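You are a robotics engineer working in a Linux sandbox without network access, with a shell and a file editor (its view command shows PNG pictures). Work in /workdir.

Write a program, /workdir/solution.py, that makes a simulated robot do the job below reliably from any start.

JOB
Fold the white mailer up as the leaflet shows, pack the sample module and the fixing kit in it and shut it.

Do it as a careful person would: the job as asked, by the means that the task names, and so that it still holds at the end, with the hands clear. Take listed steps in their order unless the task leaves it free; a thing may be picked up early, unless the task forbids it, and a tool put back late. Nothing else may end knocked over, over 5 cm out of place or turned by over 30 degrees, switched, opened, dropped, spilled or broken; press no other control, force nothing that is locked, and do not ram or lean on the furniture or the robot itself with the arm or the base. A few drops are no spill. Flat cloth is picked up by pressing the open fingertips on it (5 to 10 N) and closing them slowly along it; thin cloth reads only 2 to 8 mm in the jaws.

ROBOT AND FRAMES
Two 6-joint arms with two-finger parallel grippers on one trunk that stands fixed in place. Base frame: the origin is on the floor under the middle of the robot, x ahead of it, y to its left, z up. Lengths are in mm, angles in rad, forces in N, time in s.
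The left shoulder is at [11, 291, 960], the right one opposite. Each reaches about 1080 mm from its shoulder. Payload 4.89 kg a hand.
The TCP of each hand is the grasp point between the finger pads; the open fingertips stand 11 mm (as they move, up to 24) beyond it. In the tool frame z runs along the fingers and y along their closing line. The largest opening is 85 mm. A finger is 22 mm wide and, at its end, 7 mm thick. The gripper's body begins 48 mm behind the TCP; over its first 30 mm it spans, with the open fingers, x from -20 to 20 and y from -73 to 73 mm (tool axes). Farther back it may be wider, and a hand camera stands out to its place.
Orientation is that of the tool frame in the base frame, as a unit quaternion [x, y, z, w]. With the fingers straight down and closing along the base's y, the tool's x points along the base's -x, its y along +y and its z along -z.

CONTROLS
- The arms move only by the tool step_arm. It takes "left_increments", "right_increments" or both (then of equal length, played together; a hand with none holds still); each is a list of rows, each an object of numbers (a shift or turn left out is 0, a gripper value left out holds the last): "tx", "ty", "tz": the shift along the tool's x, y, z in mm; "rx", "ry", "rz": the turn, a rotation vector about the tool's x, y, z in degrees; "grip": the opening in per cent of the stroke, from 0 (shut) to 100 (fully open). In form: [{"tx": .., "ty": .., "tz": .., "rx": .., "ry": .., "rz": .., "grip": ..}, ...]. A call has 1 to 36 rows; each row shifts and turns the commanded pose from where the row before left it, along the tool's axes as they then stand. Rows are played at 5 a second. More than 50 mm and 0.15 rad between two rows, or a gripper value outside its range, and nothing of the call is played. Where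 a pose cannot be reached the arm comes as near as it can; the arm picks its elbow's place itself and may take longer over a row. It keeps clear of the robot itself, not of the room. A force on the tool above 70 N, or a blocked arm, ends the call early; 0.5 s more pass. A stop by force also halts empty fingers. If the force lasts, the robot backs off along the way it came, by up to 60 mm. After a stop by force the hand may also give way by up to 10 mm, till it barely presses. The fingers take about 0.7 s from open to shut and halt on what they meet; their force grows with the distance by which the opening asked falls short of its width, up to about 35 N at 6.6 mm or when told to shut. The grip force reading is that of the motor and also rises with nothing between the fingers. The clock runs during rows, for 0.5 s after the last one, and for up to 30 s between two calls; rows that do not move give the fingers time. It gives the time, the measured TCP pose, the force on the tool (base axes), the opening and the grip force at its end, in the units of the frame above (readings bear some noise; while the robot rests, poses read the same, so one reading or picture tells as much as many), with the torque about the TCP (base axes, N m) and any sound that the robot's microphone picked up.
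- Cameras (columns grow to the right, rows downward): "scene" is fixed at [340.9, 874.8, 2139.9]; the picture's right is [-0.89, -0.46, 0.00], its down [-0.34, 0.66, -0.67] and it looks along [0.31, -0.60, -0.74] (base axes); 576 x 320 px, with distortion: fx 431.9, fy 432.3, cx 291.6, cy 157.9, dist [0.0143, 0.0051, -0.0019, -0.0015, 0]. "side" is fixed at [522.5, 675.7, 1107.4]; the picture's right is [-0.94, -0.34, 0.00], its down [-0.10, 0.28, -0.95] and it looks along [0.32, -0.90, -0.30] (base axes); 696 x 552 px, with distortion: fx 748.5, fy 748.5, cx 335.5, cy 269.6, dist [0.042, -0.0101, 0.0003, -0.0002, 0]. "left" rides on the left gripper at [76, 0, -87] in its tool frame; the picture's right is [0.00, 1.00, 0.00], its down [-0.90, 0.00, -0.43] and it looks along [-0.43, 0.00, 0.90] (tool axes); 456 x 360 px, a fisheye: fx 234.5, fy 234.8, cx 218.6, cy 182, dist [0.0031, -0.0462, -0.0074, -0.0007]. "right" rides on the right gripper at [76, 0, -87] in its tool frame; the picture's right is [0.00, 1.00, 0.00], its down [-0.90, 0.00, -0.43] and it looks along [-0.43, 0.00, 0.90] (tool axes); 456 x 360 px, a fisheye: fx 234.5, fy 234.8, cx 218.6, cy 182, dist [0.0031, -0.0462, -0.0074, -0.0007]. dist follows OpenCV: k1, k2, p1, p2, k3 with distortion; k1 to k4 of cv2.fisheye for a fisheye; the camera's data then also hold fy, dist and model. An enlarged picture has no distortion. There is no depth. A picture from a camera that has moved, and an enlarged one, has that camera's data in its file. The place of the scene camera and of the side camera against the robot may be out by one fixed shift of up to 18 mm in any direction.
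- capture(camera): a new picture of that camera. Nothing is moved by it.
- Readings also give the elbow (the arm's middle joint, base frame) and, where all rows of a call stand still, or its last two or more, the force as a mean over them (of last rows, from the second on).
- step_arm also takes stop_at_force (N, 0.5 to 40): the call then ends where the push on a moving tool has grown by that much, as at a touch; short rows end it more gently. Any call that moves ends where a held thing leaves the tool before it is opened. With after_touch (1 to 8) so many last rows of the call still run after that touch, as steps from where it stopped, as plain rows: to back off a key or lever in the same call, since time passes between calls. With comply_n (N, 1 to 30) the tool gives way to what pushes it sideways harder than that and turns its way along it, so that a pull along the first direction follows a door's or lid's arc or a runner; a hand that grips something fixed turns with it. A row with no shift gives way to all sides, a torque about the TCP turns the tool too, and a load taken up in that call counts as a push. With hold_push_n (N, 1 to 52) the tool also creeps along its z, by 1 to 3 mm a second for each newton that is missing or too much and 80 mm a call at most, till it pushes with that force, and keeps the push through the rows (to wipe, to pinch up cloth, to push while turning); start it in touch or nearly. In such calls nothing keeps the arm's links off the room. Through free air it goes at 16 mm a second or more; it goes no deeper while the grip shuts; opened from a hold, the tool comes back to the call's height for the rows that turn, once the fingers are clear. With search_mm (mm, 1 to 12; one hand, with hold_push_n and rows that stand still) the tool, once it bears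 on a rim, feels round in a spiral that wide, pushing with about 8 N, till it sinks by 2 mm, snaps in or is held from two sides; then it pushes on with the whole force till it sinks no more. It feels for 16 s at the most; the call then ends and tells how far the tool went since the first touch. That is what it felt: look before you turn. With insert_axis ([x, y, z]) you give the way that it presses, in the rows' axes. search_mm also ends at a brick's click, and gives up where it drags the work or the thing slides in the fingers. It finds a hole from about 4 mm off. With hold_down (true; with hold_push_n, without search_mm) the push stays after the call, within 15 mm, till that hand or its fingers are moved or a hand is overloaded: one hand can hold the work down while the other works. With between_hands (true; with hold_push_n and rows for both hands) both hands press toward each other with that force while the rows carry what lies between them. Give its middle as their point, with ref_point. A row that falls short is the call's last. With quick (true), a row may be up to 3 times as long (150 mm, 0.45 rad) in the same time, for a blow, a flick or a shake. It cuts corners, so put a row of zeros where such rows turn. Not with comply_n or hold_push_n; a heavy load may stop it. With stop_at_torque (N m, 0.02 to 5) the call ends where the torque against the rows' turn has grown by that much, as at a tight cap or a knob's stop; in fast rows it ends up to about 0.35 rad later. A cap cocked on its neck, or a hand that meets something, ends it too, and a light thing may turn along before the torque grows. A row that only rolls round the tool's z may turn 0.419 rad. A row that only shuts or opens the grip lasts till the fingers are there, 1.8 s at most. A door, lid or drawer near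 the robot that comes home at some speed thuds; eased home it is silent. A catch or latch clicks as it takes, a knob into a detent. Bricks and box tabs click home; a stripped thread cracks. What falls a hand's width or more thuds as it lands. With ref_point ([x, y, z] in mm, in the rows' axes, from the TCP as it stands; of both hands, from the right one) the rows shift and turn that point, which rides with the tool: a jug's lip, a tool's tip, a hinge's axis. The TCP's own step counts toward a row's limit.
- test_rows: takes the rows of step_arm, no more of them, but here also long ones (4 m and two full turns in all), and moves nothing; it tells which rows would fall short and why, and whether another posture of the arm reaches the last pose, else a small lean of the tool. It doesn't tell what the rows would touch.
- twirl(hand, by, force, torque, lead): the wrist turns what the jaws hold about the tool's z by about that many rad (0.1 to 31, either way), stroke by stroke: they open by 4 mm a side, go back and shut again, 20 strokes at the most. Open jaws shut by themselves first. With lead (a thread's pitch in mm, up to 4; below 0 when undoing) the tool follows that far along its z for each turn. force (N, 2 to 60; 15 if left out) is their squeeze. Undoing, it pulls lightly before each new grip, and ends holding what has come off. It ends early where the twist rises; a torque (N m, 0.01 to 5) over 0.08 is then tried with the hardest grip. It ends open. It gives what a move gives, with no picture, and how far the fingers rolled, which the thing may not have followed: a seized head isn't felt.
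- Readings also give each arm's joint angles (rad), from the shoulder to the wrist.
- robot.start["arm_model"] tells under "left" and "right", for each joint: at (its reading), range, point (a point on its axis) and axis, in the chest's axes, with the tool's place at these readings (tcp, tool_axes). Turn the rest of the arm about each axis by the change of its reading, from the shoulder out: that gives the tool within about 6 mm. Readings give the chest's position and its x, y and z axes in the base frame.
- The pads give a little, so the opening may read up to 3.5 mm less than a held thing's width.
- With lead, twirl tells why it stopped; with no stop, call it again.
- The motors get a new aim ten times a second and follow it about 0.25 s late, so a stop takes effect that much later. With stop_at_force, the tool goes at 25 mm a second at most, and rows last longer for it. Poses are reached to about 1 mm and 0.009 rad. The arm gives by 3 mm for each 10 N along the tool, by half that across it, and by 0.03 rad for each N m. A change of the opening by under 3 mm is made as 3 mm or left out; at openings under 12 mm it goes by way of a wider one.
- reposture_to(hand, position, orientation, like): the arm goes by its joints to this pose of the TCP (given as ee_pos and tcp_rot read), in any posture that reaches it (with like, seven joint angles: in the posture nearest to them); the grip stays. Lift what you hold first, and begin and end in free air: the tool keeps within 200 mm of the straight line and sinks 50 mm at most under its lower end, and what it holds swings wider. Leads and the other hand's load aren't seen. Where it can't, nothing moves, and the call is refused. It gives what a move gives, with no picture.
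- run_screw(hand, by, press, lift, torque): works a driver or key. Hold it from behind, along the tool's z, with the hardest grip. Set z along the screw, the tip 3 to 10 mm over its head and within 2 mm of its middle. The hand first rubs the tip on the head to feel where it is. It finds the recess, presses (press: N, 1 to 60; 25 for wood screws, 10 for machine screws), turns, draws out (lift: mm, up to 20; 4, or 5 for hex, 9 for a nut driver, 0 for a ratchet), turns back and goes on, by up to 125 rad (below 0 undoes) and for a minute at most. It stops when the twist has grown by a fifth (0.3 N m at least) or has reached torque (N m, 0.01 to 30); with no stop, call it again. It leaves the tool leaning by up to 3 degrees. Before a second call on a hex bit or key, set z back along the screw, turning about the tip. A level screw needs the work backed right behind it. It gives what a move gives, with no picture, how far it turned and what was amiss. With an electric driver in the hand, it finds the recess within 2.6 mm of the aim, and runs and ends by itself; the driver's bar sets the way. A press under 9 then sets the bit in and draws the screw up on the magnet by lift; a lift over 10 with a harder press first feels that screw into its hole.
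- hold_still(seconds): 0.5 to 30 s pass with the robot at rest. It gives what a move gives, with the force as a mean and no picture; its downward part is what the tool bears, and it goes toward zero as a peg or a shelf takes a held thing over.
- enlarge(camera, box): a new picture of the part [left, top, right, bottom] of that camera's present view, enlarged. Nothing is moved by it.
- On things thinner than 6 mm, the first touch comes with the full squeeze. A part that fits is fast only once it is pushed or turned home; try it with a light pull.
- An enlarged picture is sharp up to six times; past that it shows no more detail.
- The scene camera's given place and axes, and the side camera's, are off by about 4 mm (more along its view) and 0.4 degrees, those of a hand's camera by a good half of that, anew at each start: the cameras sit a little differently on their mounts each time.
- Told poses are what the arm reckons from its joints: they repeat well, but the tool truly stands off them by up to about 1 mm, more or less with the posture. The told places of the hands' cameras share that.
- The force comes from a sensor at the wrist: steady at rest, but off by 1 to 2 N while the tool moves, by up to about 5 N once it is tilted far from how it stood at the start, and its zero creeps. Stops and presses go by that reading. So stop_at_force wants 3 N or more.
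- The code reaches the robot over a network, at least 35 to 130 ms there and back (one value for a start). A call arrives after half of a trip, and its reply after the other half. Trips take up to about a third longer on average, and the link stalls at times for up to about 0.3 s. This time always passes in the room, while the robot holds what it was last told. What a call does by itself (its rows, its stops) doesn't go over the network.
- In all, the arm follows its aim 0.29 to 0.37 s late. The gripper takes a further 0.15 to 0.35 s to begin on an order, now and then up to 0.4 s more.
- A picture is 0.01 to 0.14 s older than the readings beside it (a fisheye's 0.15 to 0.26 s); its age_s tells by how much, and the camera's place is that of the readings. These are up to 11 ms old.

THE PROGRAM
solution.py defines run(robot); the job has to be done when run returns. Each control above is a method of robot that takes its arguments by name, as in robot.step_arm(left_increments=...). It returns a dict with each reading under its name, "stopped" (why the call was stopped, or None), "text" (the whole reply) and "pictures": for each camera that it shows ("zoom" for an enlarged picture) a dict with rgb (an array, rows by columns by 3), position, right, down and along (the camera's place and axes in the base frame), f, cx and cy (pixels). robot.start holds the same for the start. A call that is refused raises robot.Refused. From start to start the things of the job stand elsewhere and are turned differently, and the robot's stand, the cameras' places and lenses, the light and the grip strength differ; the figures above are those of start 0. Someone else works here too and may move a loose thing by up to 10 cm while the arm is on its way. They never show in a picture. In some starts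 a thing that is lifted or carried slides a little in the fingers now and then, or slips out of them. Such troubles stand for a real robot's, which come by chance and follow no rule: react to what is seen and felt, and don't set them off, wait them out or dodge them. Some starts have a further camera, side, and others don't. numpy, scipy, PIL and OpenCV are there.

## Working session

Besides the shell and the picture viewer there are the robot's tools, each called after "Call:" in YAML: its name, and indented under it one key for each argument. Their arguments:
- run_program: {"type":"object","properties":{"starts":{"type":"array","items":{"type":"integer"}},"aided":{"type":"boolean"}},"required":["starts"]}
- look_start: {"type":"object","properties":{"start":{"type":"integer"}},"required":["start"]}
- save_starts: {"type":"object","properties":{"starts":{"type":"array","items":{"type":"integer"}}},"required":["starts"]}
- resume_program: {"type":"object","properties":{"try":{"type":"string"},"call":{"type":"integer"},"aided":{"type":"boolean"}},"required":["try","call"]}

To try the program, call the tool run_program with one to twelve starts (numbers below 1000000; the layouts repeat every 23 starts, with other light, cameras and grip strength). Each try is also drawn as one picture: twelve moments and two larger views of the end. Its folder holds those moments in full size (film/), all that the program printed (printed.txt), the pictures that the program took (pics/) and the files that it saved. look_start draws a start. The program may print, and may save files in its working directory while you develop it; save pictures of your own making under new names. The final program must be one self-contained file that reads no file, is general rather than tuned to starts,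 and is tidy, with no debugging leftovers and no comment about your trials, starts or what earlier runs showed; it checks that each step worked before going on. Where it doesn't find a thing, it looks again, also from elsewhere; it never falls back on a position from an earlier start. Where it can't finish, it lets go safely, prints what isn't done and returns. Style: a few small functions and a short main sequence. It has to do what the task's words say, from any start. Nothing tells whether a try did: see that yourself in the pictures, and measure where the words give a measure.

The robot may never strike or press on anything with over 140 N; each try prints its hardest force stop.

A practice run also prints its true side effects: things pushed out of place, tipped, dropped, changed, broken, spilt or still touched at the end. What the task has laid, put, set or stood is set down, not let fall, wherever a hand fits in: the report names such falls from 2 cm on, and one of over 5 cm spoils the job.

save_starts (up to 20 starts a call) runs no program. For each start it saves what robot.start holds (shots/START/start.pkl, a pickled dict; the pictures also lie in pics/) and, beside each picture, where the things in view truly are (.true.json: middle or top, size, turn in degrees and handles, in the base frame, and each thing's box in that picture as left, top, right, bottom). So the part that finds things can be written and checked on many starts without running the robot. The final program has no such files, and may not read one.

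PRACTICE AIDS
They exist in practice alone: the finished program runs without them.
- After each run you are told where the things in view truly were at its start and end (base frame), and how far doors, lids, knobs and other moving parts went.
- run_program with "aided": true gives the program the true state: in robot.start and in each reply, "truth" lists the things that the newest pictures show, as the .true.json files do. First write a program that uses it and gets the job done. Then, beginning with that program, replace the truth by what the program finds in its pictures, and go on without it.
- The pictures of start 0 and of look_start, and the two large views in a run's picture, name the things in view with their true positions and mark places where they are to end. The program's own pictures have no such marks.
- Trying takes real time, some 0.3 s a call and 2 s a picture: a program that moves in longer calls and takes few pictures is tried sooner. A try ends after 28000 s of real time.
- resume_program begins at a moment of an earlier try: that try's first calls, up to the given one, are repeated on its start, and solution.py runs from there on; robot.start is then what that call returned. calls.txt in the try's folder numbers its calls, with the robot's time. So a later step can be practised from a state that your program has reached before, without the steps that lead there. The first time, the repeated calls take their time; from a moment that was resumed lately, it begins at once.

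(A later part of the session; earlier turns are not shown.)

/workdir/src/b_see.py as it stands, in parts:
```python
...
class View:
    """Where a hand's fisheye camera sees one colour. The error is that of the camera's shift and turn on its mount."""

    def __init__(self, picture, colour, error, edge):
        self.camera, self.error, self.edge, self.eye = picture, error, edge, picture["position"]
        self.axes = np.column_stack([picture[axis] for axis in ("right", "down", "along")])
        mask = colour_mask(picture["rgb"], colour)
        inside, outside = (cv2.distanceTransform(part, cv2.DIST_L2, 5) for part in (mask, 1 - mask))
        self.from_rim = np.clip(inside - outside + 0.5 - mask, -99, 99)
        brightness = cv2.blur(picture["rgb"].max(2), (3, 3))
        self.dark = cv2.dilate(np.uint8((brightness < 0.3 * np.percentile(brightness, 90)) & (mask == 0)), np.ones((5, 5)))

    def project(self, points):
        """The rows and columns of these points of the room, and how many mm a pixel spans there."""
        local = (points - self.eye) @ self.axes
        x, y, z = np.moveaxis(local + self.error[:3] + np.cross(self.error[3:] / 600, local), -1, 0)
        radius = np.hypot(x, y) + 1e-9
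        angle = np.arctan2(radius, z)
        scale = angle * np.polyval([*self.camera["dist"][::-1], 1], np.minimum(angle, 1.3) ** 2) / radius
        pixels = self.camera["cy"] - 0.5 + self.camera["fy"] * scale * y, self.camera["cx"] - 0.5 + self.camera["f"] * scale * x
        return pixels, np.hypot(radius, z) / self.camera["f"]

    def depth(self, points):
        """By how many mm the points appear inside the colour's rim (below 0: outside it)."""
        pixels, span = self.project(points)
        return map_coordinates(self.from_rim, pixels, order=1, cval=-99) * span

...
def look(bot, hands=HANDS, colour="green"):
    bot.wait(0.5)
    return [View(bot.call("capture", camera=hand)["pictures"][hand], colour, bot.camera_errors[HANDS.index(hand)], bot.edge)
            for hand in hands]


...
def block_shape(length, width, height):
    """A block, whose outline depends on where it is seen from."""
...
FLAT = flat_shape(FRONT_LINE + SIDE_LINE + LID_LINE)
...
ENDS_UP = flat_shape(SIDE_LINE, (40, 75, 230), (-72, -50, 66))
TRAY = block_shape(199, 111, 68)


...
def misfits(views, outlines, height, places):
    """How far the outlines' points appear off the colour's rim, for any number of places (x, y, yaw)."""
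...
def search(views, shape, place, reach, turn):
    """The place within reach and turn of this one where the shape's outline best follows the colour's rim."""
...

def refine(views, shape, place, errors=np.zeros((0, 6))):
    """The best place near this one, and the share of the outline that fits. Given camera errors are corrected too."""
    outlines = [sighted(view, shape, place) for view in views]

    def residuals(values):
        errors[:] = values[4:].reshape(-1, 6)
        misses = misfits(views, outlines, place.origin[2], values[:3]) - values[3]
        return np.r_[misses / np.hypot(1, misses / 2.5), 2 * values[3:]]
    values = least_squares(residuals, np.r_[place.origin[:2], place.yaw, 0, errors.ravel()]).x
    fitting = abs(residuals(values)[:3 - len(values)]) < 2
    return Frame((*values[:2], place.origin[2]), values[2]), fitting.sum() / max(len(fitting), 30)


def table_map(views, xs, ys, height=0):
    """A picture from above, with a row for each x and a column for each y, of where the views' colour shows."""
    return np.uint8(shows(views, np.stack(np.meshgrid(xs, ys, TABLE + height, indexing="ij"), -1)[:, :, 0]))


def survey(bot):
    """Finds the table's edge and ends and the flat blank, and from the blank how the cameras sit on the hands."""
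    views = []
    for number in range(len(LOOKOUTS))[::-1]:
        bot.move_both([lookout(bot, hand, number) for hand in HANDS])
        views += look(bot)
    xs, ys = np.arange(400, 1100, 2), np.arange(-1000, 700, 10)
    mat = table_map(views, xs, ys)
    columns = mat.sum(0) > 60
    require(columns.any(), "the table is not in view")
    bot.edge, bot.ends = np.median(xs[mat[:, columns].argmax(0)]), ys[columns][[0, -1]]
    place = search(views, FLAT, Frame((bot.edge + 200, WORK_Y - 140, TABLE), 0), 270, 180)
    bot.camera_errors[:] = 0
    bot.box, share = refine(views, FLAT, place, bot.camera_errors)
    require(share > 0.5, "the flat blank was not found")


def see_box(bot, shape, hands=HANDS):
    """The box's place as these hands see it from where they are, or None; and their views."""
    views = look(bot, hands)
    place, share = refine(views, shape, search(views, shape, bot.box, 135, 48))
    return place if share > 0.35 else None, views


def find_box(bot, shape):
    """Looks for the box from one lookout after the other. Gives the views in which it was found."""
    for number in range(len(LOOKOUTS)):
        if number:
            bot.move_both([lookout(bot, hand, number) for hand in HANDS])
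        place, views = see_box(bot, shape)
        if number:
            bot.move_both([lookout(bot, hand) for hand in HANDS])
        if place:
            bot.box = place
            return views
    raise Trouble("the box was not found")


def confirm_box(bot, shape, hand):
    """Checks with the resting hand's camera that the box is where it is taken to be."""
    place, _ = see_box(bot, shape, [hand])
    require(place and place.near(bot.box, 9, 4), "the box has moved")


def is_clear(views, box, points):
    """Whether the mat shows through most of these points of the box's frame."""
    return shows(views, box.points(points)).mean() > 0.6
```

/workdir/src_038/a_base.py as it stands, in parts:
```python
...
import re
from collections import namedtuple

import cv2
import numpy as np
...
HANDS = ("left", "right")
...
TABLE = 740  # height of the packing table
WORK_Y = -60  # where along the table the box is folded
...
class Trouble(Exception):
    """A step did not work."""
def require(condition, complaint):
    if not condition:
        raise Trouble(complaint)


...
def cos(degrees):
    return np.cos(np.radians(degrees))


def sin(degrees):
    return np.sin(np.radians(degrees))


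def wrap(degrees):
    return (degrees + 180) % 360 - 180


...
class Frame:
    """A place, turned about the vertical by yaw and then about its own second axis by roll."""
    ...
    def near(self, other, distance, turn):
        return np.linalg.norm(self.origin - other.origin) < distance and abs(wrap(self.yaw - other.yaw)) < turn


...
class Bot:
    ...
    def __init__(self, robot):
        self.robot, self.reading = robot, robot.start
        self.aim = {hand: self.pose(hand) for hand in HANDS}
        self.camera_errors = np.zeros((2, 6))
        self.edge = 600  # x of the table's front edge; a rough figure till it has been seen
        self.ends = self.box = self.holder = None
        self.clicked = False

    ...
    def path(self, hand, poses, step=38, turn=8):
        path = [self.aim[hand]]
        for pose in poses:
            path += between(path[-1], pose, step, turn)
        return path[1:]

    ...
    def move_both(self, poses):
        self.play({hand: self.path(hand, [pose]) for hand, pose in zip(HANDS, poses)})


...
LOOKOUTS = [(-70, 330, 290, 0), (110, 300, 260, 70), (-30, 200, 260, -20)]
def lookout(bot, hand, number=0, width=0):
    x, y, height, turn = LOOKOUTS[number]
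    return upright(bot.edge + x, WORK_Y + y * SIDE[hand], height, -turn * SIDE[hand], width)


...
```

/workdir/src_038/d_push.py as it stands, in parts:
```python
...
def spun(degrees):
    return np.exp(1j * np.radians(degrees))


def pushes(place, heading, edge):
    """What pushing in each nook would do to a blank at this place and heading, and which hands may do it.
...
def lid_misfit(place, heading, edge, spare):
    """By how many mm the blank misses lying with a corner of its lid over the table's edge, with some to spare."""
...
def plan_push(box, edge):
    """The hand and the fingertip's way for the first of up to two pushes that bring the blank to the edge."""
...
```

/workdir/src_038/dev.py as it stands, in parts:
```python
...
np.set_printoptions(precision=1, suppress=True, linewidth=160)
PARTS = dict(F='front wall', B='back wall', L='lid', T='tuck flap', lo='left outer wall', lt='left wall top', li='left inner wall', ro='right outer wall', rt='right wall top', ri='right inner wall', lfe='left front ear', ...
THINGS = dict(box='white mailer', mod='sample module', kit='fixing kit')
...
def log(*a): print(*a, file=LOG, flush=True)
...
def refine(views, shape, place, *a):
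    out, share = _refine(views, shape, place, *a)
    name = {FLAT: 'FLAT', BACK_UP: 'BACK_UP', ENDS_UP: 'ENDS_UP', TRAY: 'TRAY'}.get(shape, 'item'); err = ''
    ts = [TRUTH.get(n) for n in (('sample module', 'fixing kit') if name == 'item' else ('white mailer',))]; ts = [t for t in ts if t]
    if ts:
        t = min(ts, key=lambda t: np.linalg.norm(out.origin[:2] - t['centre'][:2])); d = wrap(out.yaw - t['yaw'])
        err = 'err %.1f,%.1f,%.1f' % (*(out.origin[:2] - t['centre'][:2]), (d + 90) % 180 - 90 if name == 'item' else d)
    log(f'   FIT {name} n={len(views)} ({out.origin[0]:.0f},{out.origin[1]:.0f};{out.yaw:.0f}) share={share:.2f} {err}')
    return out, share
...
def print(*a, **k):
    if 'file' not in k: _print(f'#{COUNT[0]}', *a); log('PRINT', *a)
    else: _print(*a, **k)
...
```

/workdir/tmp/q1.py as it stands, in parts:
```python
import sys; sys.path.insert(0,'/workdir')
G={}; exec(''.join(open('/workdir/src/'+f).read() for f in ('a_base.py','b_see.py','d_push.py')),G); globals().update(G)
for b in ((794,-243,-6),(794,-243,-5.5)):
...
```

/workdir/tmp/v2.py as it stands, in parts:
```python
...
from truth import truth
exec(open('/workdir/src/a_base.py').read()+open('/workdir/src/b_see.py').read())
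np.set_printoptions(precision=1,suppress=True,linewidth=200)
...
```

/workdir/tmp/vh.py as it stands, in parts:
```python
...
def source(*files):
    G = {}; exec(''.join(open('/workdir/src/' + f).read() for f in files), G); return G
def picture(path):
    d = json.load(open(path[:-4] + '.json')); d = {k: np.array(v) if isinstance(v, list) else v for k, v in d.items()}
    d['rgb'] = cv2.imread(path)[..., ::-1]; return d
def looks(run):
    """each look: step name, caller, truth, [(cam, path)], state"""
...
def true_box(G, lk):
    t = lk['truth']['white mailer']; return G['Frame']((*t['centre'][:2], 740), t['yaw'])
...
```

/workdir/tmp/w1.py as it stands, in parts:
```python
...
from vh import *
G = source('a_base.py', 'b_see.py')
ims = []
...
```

View /workdir/tmp/a.png

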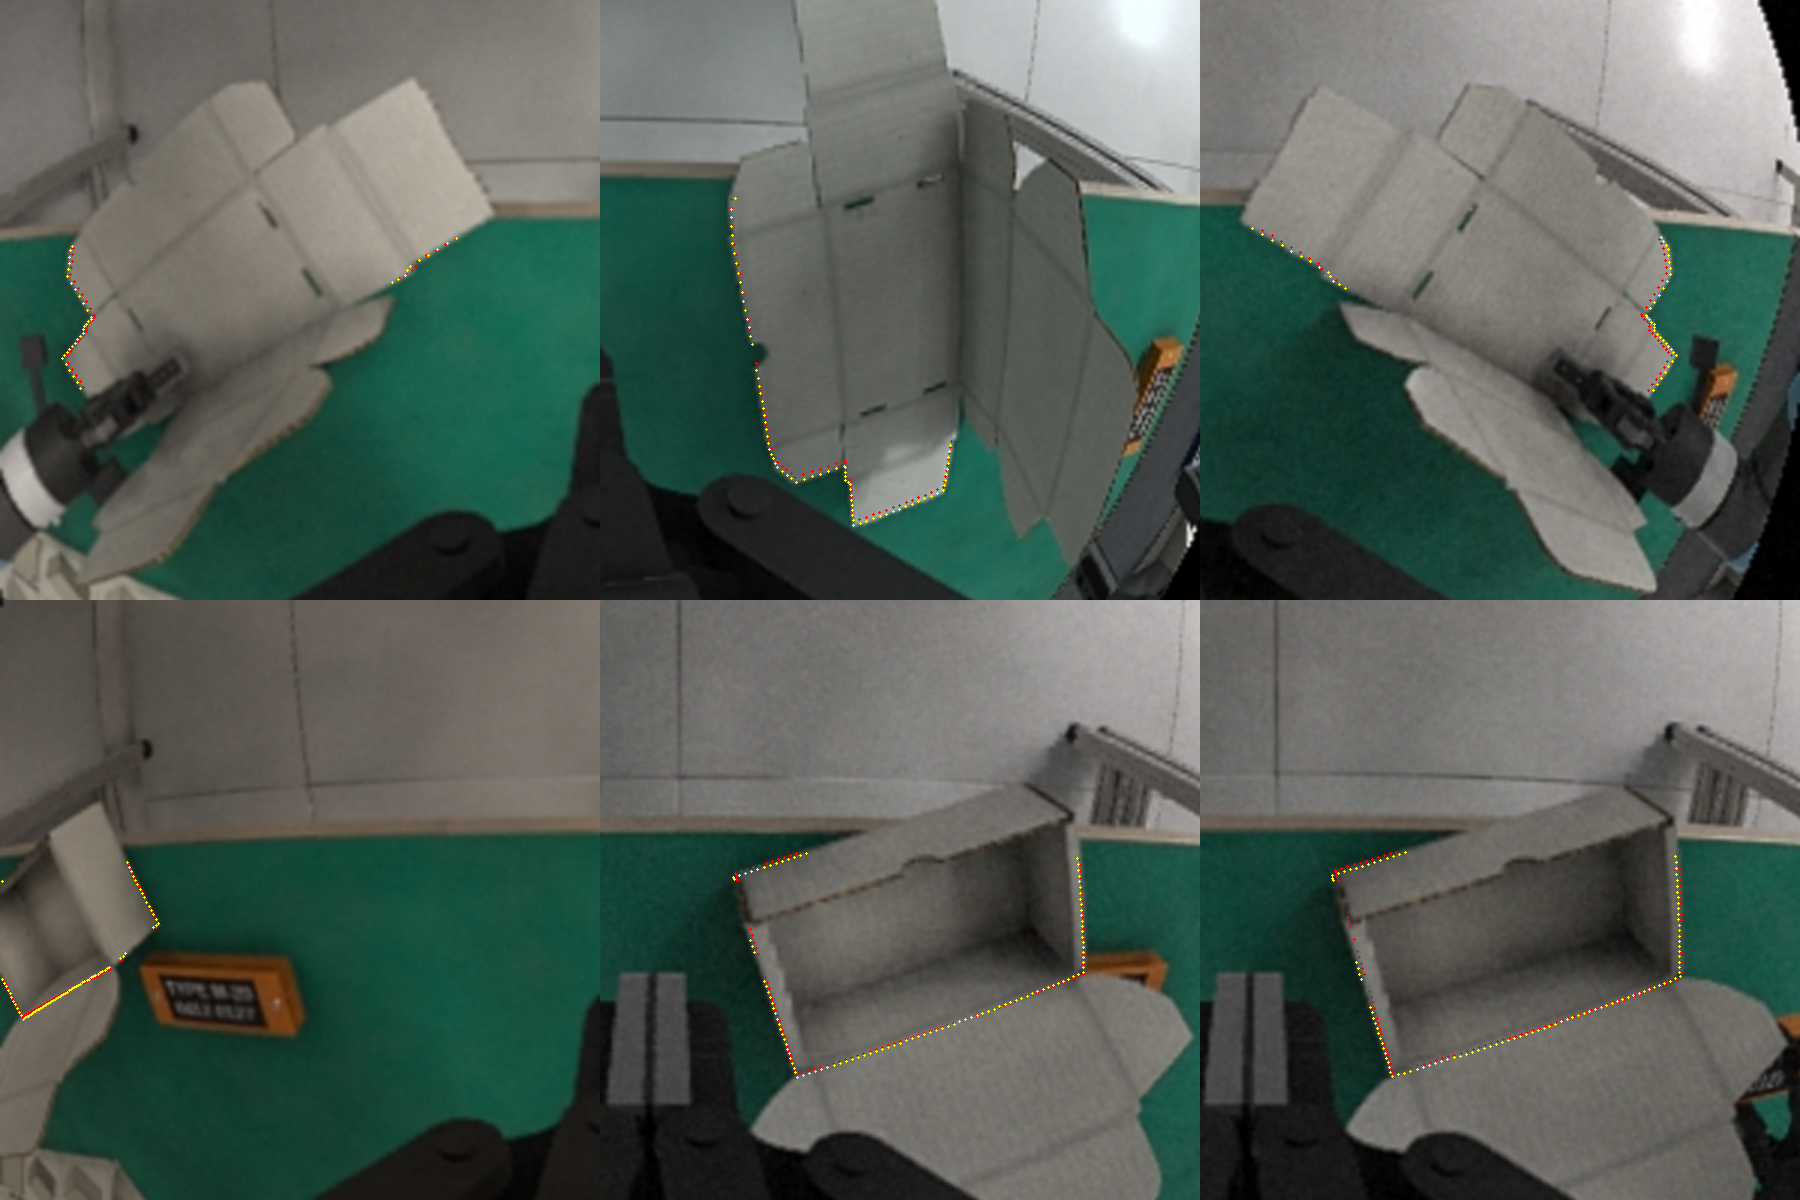

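```bash
cd /workdir && python3 - <<'E'
p='/workdir/src/b_see.py'; s=open(p).read()
s=s.replace('''"""Where a hand's fisheye camera sees one colour. The error is that of the camera's shift and turn on its mount."""''',
'''"""Where a hand's fisheye camera sees one colour.

    The error holds the camera's shift and turn on its mount, and by how many pixels its rims bleed.
    """''')
s=s.replace("np.cross(self.error[3:] / 600, local)","np.cross(self.error[3:6] / 600, local)")
s=s.replace("return map_coordinates(self.from_rim, pixels, order=1, cval=-99) * span","return (map_coordinates(self.from_rim, pixels, order=1, cval=-99) + self.error[6]) * span")
s=s.replace("errors=np.zeros((0, 6))","errors=np.zeros((0, 7))")
s=s.replace('''        errors[:] = values[4:].reshape(-1, 6)
        misses = misfits(views, outlines, place.origin[2], values[:3]) - values[3]
''','''        errors[:] = values[3:].reshape(-1, 7)
        misses = misfits(views, outlines, place.origin[2], values[:3])
''').replace("place.yaw, 0, errors.ravel()]","place.yaw, errors.ravel()]").replace("fitting = abs(residuals(values)[:3 - len(values)]) < 2","fitting = abs(residuals(values)[:sum(map(len, outlines))]) < 2")
s=s.replace('''TRAY = block_shape(199, 111, 68)
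''','''

def tray_shape(view, place):
    points = block_shape(199, 111, 68)(view, place)
    return points[(points[:, 1] < 45) | (points[:, 2] < 55)]  # the lid rises from the rest
''')
old=s[s.index('def see_box('):s.index('def find_box')]
new='''def see_box(bot, shape, hands=HANDS):
    """The box's place as these hands see it from where they are, or None; and their views."""
    views, found, best = look(bot, hands), None, 0.6
    for shift in product((0, 60, -60, 120, -120), (0, 60, -60, 120, -120), [0]):
        place, share = refine(views, shape, search(views, shape, Frame(bot.box.origin + shift, bot.box.yaw), 30, 40))
        if share > best:
            found, best = place, share
        if share > 0.85:
            break
    return found, views


'''
s=s.replace(old,new)
open(p,'w').write(s)
p='/workdir/src/a_base.py'; s=open(p).read()
s=s.replace("np.zeros((2, 6))","np.zeros((2, 7))").replace("from collections import namedtuple\n","from collections import namedtuple\nfrom itertools import product\n"); open(p,'w').write(s)
E
sed -i 's/\bTRAY\b/tray_shape/g' src/f_pack.py src/g_lid.py; sed -i "s/TRAY: 'TRAY'/tray_shape: 'TRAY'/" src/dev.py
cat > tmp/w2.py <<'E'
import sys, time, types; sys.path.insert(0, '/workdir/tmp')
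from vh import *
G = source('a_base.py', 'b_see.py'); rng = np.random.default_rng(0); Frame = G['Frame']; G['TRAY'] = G['tray_shape']
def shape_of(lk):
    T = lk['truth']; a = lambda n: T.get(n, {}).get('now', 0)
    if a('left outer wall') > 80 and a('right outer wall') > 80: return 'TRAY'
    return 'ENDS_UP' if a('front wall') > 40 else 'BACK_UP' if a('back wall') > 40 else 'FLAT'
res = {}
for run in sys.argv[2:]:
    L = looks(run); edge = L[-1]['state']['edge']; E = np.zeros((2, 7))
    mk = lambda lk: [G['View'](picture(p), 'green', E[G['HANDS'].index(cam)], edge) for cam, p in lk['pics']]
    S = [l for l in L if l['by'] == 'survey'][-3:]
    if S:
        V = sum(map(mk, S), []); p, share = G['refine'](V, G['FLAT'], G['search'](V, G['FLAT'], Frame((edge + 200, -200, 740), 0), 270, 180), E); t = true_box(G, S[-1])
        print(run, 'survey', (p.origin - t.origin)[:2].round(1), round(G['wrap'](p.yaw - t.yaw), 1), round(share, 2), E[:, 6].round(2))
    else: E[:] = L[0]['state']['errors']
    for lk in L:
        if lk['by'] != 'see_box': continue
        name = shape_of(lk)
        if name not in sys.argv[1]: continue
        t = true_box(G, lk); V = mk(lk); shape = G[name]; out = []; G['look'] = lambda *a: V
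        for d, r in ((3, 1), (100, 20)):
            a = rng.uniform(0, 6.28); g = Frame(t.origin + (d * np.cos(a), d * np.sin(a), 0), t.yaw + rng.uniform(-r, r))
            t0 = time.time(); p, _ = G['see_box'](types.SimpleNamespace(box=g), shape); t0 = time.time() - t0
            share = G['refine'](V, shape, p)[1] if p else 0
            e = (*(p.origin - t.origin)[:2], G['wrap'](p.yaw - t.yaw)) if p else (np.nan,) * 3; out.append((np.hypot(*e[:2]), abs(e[2]), share, t0, e))
            res.setdefault((name, len(V), d), []).append(out[-1][:4])
        if any(o[0] > 4 or o[1] > 1.5 or o[2] < .8 for o in out):
            print(run, lk['call'], name, len(V), [len(G['sighted'](v, shape, t)) for v in V], *['| %.1f,%.1f,%.1f s=%.2f' % (*o[4], o[2]) for o in out])
for k, v in sorted(res.items()):
    v = np.array(v); print(k, len(v), 'median %.1f %.1f %.2f %.1fs' % tuple(np.nanmedian(v, 0)), 'worst %.1f %.1f %.2f' % (*np.nanmax(v, 0)[:2], v[:, 2].min()))
E
time python3 tmp/w2.py FLAT,BACK_UP,ENDS_UP,TRAY 038_start{0,3,4,13,15,22}
```

```text
038_start0 survey [0.2 1.5] -0.5 0.95 [0.82 0.7 ]
038_start0 239 ENDS_UP 1 [39] | -0.8,1.4,0.2 s=1.00 | -7.9,1.8,2.4 s=1.00
038_start3 survey [ 0.4 -1.1] 0.5 0.97 [0.37 0.58]
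038_start4 survey [ 43.4 -54.5] 108.8 0.25 [ 0.99 -0.08]
038_start4 63 FLAT 2 [241, 145] | 1.2,-3.1,-0.6 s=0.75 | 1.2,-3.1,-0.6 s=0.75
038_start4 78 FLAT 2 [169, 134] | 2.0,-1.8,-0.8 s=0.74 | 2.0,-1.8,-0.8 s=0.74
038_start4 109 BACK_UP 2 [71, 8] | 3.2,-3.6,-0.3 s=0.97 | 3.0,-3.3,-0.5 s=0.97
038_start4 113 BACK_UP 2 [21, 13] | 2.4,-4.5,0.5 s=0.91 | 2.4,-4.4,0.4 s=0.91
038_start4 122 BACK_UP 2 [71, 6] | 3.7,-3.9,-0.3 s=0.96 | 3.7,-3.9,-0.3 s=0.96
038_start4 126 BACK_UP 1 [71] | 3.9,-4.0,-0.4 s=0.96 | 4.0,-4.0,-0.4 s=0.96
038_start4 134 BACK_UP 2 [62, 56] | 1.3,-0.9,-0.6 s=0.72 | 3.7,7.3,0.1 s=0.71
038_start4 139 BACK_UP 1 [44] | 1.7,7.4,0.9 s=1.00 | 2.5,8.7,0.9 s=0.96
038_start4 273 TRAY 1 [59] | -1.2,-2.2,1.9 s=1.00 | -0.4,-2.7,1.4 s=1.00
038_start4 283 TRAY 2 [9, 33] | 3.1,-3.2,-1.4 s=1.00 | 3.8,-2.3,-2.2 s=0.98
038_start4 288 TRAY 2 [9, 65] | -3.2,-1.9,1.9 s=0.93 | -2.0,-1.6,1.1 s=0.93
038_start4 298 TRAY 2 [8, 36] | 1.8,-3.9,-0.2 s=1.00 | 3.7,-2.3,-2.0 s=1.00
038_start13 survey [1.4 2.9] -0.1 0.91 [0.63 1.2 ]
038_start13 60 FLAT 2 [207, 111] | 1.8,3.7,0.1 s=0.90 | 1.8,3.7,0.1 s=0.90
038_start13 64 FLAT 1 [208] | 2.1,3.4,0.1 s=0.86 | 2.1,3.4,0.1 s=0.86
038_start13 91 BACK_UP 2 [35, 74] | 1.5,3.7,-0.4 s=1.00 | 1.8,4.2,-0.4 s=1.00
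038_start13 94 BACK_UP 2 [35, 74] | 1.4,3.7,-0.4 s=1.00 | 1.6,3.8,-0.4 s=1.00
038_start15 survey [ 1.  -0.2] 0.2 0.95 [0.95 1.19]
038_start15 162 ENDS_UP 1 [39] | 1.8,-0.2,0.3 s=1.00 | -8.3,-0.3,3.6 s=1.00
038_start15 320 TRAY 2 [27, 53] | 1.0,-0.6,1.7 s=1.00 | 1.3,-0.4,1.5 s=1.00
038_start22 survey [ 1.2 -2.1] 0.1 0.94 [0.9  1.05]
('BACK_UP', 1, 3) 12 median 3.3 0.3 1.00 0.0s worst 7.6 0.9 0.96
('BACK_UP', 1, 100) 12 median 3.4 0.3 1.00 0.1s worst 9.1 0.9 0.96
('BACK_UP', 2, 3) 21 median 2.0 0.3 0.97 0.0s worst 5.4 0.6 0.72
('BACK_UP', 2, 100) 21 median 2.1 0.3 0.97 0.1s worst 8.2 0.6 0.71
('ENDS_UP', 1, 3) 9 median 1.8 0.3 1.00 0.0s worst 3.7 0.8 0.97
('ENDS_UP', 1, 100) 9 median 3.2 0.4 1.00 0.1s worst 8.3 3.6 0.97
('ENDS_UP', 2, 3) 15 median 1.6 0.1 0.99 0.0s worst 3.6 0.4 0.87
('ENDS_UP', 2, 100) 15 median 1.6 0.1 0.99 0.1s worst 3.7 0.5 0.87
('FLAT', 1, 3) 32 median 2.0 0.4 0.95 0.0s worst 4.0 0.7 0.86
('FLAT', 1, 100) 32 median 2.0 0.4 0.95 0.1s worst 4.0 0.7 0.86
('FLAT', 2, 3) 32 median 1.9 0.2 0.95 0.0s worst 4.1 0.8 0.74
('FLAT', 2, 100) 32 median 1.9 0.2 0.95 0.1s worst 4.1 0.8 0.74
('TRAY', 1, 3) 2 median 2.7 1.5 1.00 0.0s worst 2.8 1.9 1.00
('TRAY', 1, 100) 2 median 2.7 1.4 1.00 0.0s worst 2.7 1.4 1.00
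('TRAY', 2, 3) 14 median 1.8 0.2 0.93 0.0s worst 4.4 1.9 0.85
('TRAY', 2, 100) 14 median 2.4 1.1 0.93 0.1s worst 4.4 2.2 0.85
real	0m45.423s
user	0m46.467s
sys	0m1.799s
```

```bash
cd /workdir && python3 - <<'E'
p='/workdir/src/b_see.py'; s=open(p).read()
old=s[s.index('def see_box('):s.index('def is_clear')]
new='''def find_box(bot, shape):
    """Looks for the box from one lookout after the other. Gives the views in which it was found."""
    guesses = [Frame(bot.box.origin + (x, y, 0), bot.box.yaw) for x, y in product((0, 60, -60, 120, -120), repeat=2)]
    for number in range(len(LOOKOUTS)):
        if number:
            bot.move_both([lookout(bot, hand, number) for hand in HANDS])
        views = look(bot)
        if number:
            bot.move_both([lookout(bot, hand) for hand in HANDS])
        place, share = locate(views, shape, guesses, 30, 40)
        if share > 0.65:
            bot.box = place
            return views
    raise Trouble("the box was not found")


def confirm_box(bot, shape, hand):
    """Checks with the resting hand's camera that the box is where it is taken to be."""
    place, share = refine(look(bot, [hand]), shape, bot.box)
    require(share > 0.65 and place.near(bot.box, 10, 4), "the box has moved")


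'''
s=s.replace(old,new)
s=s.replace('''def table_map(''','''def locate(views, shape, guesses, reach, turn):
    """The best fit round any of the guesses, and its share. A very good fit ends the search."""
    fits = []
    for guess in guesses:
        fits.append(refine(views, shape, search(views, shape, guess, reach, turn)))
        if fits[-1][1] > 0.85:
            break
    return max(fits, key=lambda fit: fit[1])


def table_map(''')
old=s[s.index('    place = search(views, FLAT'):s.index('    require(share > 0.5, "the flat')]
new='''    bot.camera_errors[:] = 0
    place, _ = locate(views, FLAT, [Frame((bot.edge + 200, WORK_Y - 140, TABLE), yaw) for yaw in range(0, 360, 24)], 270, 8)
    bot.box, share = refine(views, FLAT, place, bot.camera_errors)
'''
s=s.replace(old,new).replace('require(share > 0.5, "the flat','require(share > 0.65, "the flat')
open(p,'w').write(s)
p='/workdir/tmp/w2.py'; s=open(p).read()
s=s.replace("G['search'](V, G['FLAT'], Frame((edge + 200, -200, 740), 0), 270, 180), E)","G['locate'](V, G['FLAT'], [Frame((edge + 200, -200, 740), y) for y in range(0, 360, 24)], 270, 8)[0], E)")
s=s.replace("if lk['by'] != 'see_box': continue","if lk['by'] not in ('see_box', 'find_box', 'confirm_box'): continue")
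s=s.replace("""t0 = time.time(); p, _ = G['see_box'](types.SimpleNamespace(box=g), shape); t0 = time.time() - t0
            share = G['refine'](V, shape, p)[1] if p else 0
""","""t0 = time.time()
            if len(V) == 2: p, share = G['locate'](V, shape, [Frame(g.origin + (x, y, 0), g.yaw) for x, y in G['product']((0, 60, -60, 120, -120), repeat=2)], 30, 40)
            else:
                if d > 3: g = Frame(t.origin + (g.origin - t.origin) * rng.uniform(.2, 1), t.yaw)
                p, share = G['refine'](V, shape, g)
                if d > 3:
                    if share > .65 and p.near(g, 10, 4): print(run, lk['call'], name, 'MISSED a move of', (g.origin - t.origin).round(), share)
                    continue
            t0 = time.time() - t0
""")
open(p,'w').write(s)
E
time python3 tmp/w2.py FLAT,BACK_UP,ENDS_UP,TRAY 038_start{0,3,4,13,15,22}
```

```text
038_start0 survey [0.3 1.8] -0.5 0.95 [0.83 0.7 ]
038_start3 survey [ 0.1 -0.9] 0.5 0.97 [0.36 0.57]
038_start4 survey [ 0.8 -0.8] -0.3 0.94 [0.86 0.95]
038_start4 122 BACK_UP 2 [71, 8] | 3.1,-2.6,-0.2 s=0.91 | 3.1,-2.6,-0.3 s=0.91
038_start4 126 BACK_UP 1 [71] | 3.3,-2.6,-0.3 s=0.96
038_start4 259 TRAY 2 [136, 111] | 2.9,-3.1,0.6 s=0.92 | 2.9,-3.1,0.6 s=0.88
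038_start4 283 TRAY 2 [9, 34] | 6.0,-0.3,-3.3 s=1.00 | 6.3,-0.7,-3.2 s=1.00
038_start4 298 TRAY 2 [7, 37] | 6.4,1.1,-4.2 s=0.93 | 2.2,-1.3,-0.6 s=0.98
038_start13 survey [1.6 2.9] -0.0 0.9 [0.64 1.23]
038_start13 60 FLAT 2 [207, 112] | 2.0,3.7,0.1 s=0.90 | 1.9,3.6,-0.0 s=0.90
038_start13 64 FLAT 1 [207] | 2.3,3.6,0.1 s=0.88
038_start13 76 FLAT 2 [129, 129] | 2.0,3.5,-0.2 s=0.98 | 2.0,3.5,-0.2 s=0.98
038_start13 81 FLAT 1 [121] | 3.4,2.3,-0.2 s=0.98
038_start13 91 BACK_UP 2 [35, 74] | 1.7,3.7,-0.4 s=1.00 | 1.8,3.7,-0.4 s=1.00
038_start13 94 BACK_UP 2 [35, 74] | 1.7,3.7,-0.4 s=1.00 | 1.8,3.6,-0.4 s=0.97
038_start15 survey [ 1.  -0.3] 0.2 0.95 [0.95 1.25]
038_start15 320 TRAY 2 [27, 53] | 1.3,-0.2,1.6 s=1.00 | 1.1,-0.3,1.7 s=0.99
038_start22 survey [ 1.2 -2.4] 0.1 0.91 [0.87 1.17]
038_start22 44 FLAT 1 [211] | 0.1,-4.1,0.3 s=0.85
038_start22 60 FLAT 1 [219] | -0.4,-4.4,-0.1 s=0.89
038_start22 185 BACK_UP 1 [39] | 0.8,-4.3,0.1 s=1.00
('BACK_UP', 1, 3) 12 median 3.5 0.2 1.00 0.0s worst 4.4 0.4 0.96
('BACK_UP', 2, 3) 21 median 2.0 0.4 0.96 0.0s worst 4.1 0.9 0.88
('BACK_UP', 2, 100) 21 median 2.1 0.3 0.96 0.1s worst 4.1 1.2 0.85
('ENDS_UP', 1, 3) 9 median 1.7 0.4 1.00 0.0s worst 3.5 0.9 0.97
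('ENDS_UP', 2, 3) 15 median 1.6 0.2 0.99 0.0s worst 3.7 0.5 0.88
('ENDS_UP', 2, 100) 15 median 1.4 0.2 0.99 0.1s worst 3.7 0.5 0.89
('FLAT', 1, 3) 32 median 2.2 0.3 0.94 0.0s worst 4.5 0.7 0.85
('FLAT', 2, 3) 32 median 1.9 0.2 0.94 0.0s worst 4.2 0.8 0.85
('FLAT', 2, 100) 32 median 1.9 0.2 0.93 0.1s worst 4.0 0.8 0.86
('TRAY', 1, 3) 2 median 2.6 1.1 1.00 0.0s worst 3.2 1.3 1.00
('TRAY', 2, 3) 14 median 2.4 0.6 0.94 0.0s worst 6.5 4.2 0.88
('TRAY', 2, 100) 14 median 2.1 0.6 0.96 0.1s worst 6.3 3.2 0.88
real	0m46.674s
user	0m47.188s
sys	0m1.854s
```

```bash
cd /workdir && cat > tmp/p3.py <<'E'
import sys, re, json; sys.path.insert(0, '/workdir/tmp')
from vh import *
G = source('a_base.py', 'b_see.py', 'd_push.py'); globals().update({k: v for k, v in G.items() if k[0] != '_'})
for run in sys.argv[1:]:
    T = open(f'/workdir/runs/{run}/log.txt').read(); T = T[T.index('STEP raising the back'):]; edge = json.loads(T[T.index('{'):T.index('\n')])['edge']
    F = [tuple(map(float, m)) for m in re.findall(r'FIT FLAT n=2 \((-?\d+),(-?\d+);(-?\d+)\)', T)]
    print(run, edge)
    for a, b in zip(F, F[1:]):
        box = Frame((a[0], a[1], 740), a[2])
        hand, track = plan_push(box, edge)
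        place, heading, finger, allowed = pushes(complex(*a[:2]), spun(a[2]), edge)
        i = np.unravel_index(np.argmin(abs(finger - track[-1]) + abs(finger[..., 1:2] - track[2])), finger.shape)
        p = place[i]; h = np.angle(heading[i], deg=True)
        print('  ', a, hand[0], 'nook', *map(int, i), 'plan %.0f,%.0f;%.0f' % (p.real - a[0], p.imag - a[1], wrap(h - a[2])), 'off %.0f,%.0f;%.0f' % (b[0] - p.real, b[1] - p.imag, wrap(b[2] - h)), 'misfit %.0f' % lid_misfit(complex(*b[:2]), spun(b[2]), edge, 0))
E
python3 tmp/p3.py 038_start{0,3,4,13,15,22}; cat tmp/p1.py
```

```text
038_start0 592.0
   (773.0, -130.0, -106.0) r nook 0 2 5 plan 2,73;-8 off -18,42;-17 misfit 505
   (757.0, -15.0, -131.0) r nook 3 8 6 plan -28,57;-13 off 9,2;3 misfit 419
   (738.0, 44.0, -141.0) r nook 0 8 3 plan -6,21;-9 off 8,4;1 misfit 364
   (740.0, 69.0, -149.0) l nook 5 7 1 plan 5,-5;-3 off -4,-1;1 misfit 351
   (741.0, 63.0, -151.0) l nook 5 1 12 plan -87,-102;29 off 3,-1;1 misfit 466
   (657.0, -40.0, -121.0) r nook 3 8 7 plan -42,61;-15 off 6,4;3 misfit 356
   (621.0, 25.0, -133.0) l nook 5 7 14 plan 66,-74;-37 off -51,67;31 misfit 330
   (636.0, 18.0, -139.0) l nook 5 8 11 plan 60,-45;-30 off -50,-8;-1 misfit 115
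   (646.0, -35.0, -170.0) r nook 5 7 10 plan 12,-71;-27 off -6,7;-0 misfit 0
038_start3 642.0
   (811.0, -300.0, -43.0) r nook 4 0 7 plan -13,-49;21 off 10,-2;-2 misfit 378
   (808.0, -351.0, -24.0) r nook 1 4 6 plan -30,76;6 off -11,8;2 misfit 250
   (767.0, -267.0, -16.0) r nook 1 3 15 plan -58,141;30 off -5,-16;5 misfit 0
038_start4 592.0
   (752.0, -180.0, -104.0) r nook 0 7 13 plan -49,89;-38 off 1,3;0 misfit 378
   (704.0, -88.0, -142.0) r nook 6 8 4 plan 3,-24;-12 off -59,11;-37 misfit 0
038_start13 592.0
   (780.0, -304.0, -9.0) r nook 1 3 19 plan -106,160;38 off 2,-17;7 misfit 0
038_start15 594.0
   (696.0, -192.0, -94.0) r nook 0 4 12 plan -38,128;-31 off -5,4;1 misfit 442
   (653.0, -60.0, -124.0) r nook 6 8 17 plan 9,-101;-50 off 13,10;2 misfit 127
   (675.0, -151.0, -172.0) r nook 7 8 7 plan -18,-9;-20 off -3,9;2 misfit 0
038_start22 592.0
   (854.0, -343.0, 39.0) r nook 5 8 16 plan -75,77;-44 off 18,5;6 misfit 201
   (797.0, -261.0, 1.0) r nook 5 8 3 plan -9,19;-8 off 6,-1;1 misfit 244
   (794.0, -243.0, -6.0) r nook 5 8 1 plan -2,6;-3 off 2,-6;3 misfit 244
   (794.0, -243.0, -6.0) r nook 5 8 1 plan -2,6;-3 off 2,-6;3 misfit 244
   (794.0, -243.0, -6.0) r nook 5 8 1 plan -2,6;-3 off 2,-6;3 misfit 244
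   (794.0, -243.0, -6.0) r nook 5 8 1 plan -2,6;-3 off 2,-0;1 misfit 257
   (794.0, -237.0, -8.0) r nook 1 4 11 plan -95,116;10 off -4,-11;3 misfit 52
   (695.0, -132.0, 5.0) l nook 2 0 5 plan -19,24;15 off 3,1;-2 misfit 0
import sys,types,glob,time; sys.path[:0]=['.','tmp']
import numpy as np
from truth import truth
G={}; exec(''.join(open(f).read() for f in sorted(glob.glob('src/[a-z]_*.py'))),G); g=types.SimpleNamespace(**G)
rng=np.random.default_rng(int(sys.argv[1])); N=[]; L=[]; t0=time.time(); fin=[]
for s in list(range(23))*int(sys.argv[2]):
    T=truth(s)['white mailer']; edge=642 if s in (3,6,19) else 593
    p=complex(*T['centre'][:2]); yaw=T['yaw']
    if rng.random()<.4: p+=rng.uniform(0,100)*np.exp(2j*np.pi*rng.random()); yaw+=rng.normal()*10; p=complex(max(p.real,edge+80),p.imag)
    p0=(round(p.real-edge),round(p.imag),round(yaw)); hist=[]; l=0
    for n in range(9):
        if g.lid_misfit(p,g.spun(yaw),edge,0)==0: break
        try: hand,track=g.plan_push(g.Frame((p.real,p.imag,740),yaw),edge)
        except g.Trouble: n=9; break
        P,h,fi,al=g.pushes(p,g.spun(yaw),edge); k=np.unravel_index(np.argmin(abs(fi-track[-1])+abs(fi[...,:1]-track[1])),fi.shape)
        d=g.wrap(np.angle(h[k],deg=True)-yaw)*(1+.1*rng.normal()); nook=g.NOOKS[k[0]][0]; yaw=g.wrap(yaw+d); p=track[-1]-g.spun(yaw)*nook+3*complex(*rng.normal(size=2))
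        hist.append((round(p.real-edge),round(p.imag),round(yaw))); l+=len(track)
    N.append(n); L.append(l); fin.append((p.real-edge,p.imag,abs(g.wrap(yaw-90))))
    if n>5: print(s,p0,hist)
print(np.bincount(N),np.mean(L),(time.time()-t0)/sum(N)); print(np.percentile(fin,[0,5,50,95,100],axis=0).round())
```

```bash
cd /workdir && grep -A14 -E "FIT FLAT n=2 \((621,25|636,18|773,-130)" runs/038_start0/log.txt | grep -v pic | cut -c1-170 | grep -v "47[135]\|48[45]"
```

```text
   FIT FLAT n=2 (773,-130;-106) share=0.70 err 0.2,2.0,-0.5
   FIT FLAT n=1 (773,-130;-106) share=0.77 err 0.0,2.1,-0.7
#70 84s push_along:478 r F=0,0,4 w=0.0 z=-1   
#71 87s push_along:481 r F=2,-4,4 w=0.0 z=-1 box(762,-98,742;-113,0)  
#72 90s push_along:481 r F=3,-6,6 w=0.0 z=-1 box(757,-52,742;-123,0)  
#73 93s push_along:481 r F=3,-7,7 w=0.0 z=-1 box(758,-18,742;-131,0)  
   FIT FLAT n=2 (757,-15;-131) share=0.68 err -0.5,1.4,-0.2
--
   FIT FLAT n=2 (621,25;-133) share=0.96 err -0.7,2.2,0.2
   FIT FLAT n=1 (621,25;-133) share=0.99 err -1.0,2.4,0.4
#149 208s push_along:478 l F=-2,0,5 w=0.0 z=-0   
#150 212s push_along:481 l F=2,-1,2 w=0.0 z=-0 box(636,16,742;-139,0) STOP stopped in row 9 (left hand): the force on the tool changed  
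   FIT FLAT n=2 (636,18;-139) share=0.95 err -0.4,2.2,-0.4
   FIT FLAT n=1 (636,18;-139) share=0.90 err 0.2,1.7,-0.5
#161 227s push_along:478 r F=0,-1,4 w=0.0 z=-1   
#162 230s push_along:481 r F=1,4,4 w=0.0 z=-0 box(638,6,741;-146,0)  
#163 233s push_along:481 r F=1,5,6 w=0.0 z=-1 box(646,-17,742;-159,0)  
#164 236s push_along:481 r F=3,5,6 w=0.0 z=-1 box(645,-36,741;-169,0)  
PRINT Trouble with raising the back wall: the blank could not be slid to the table's edge
#167 242s withdraw:224 l F=0,0,0 w=0.0 z=288   
#168 243s withdraw:224 r F=0,-1,0 w=0.0 z=289   
```

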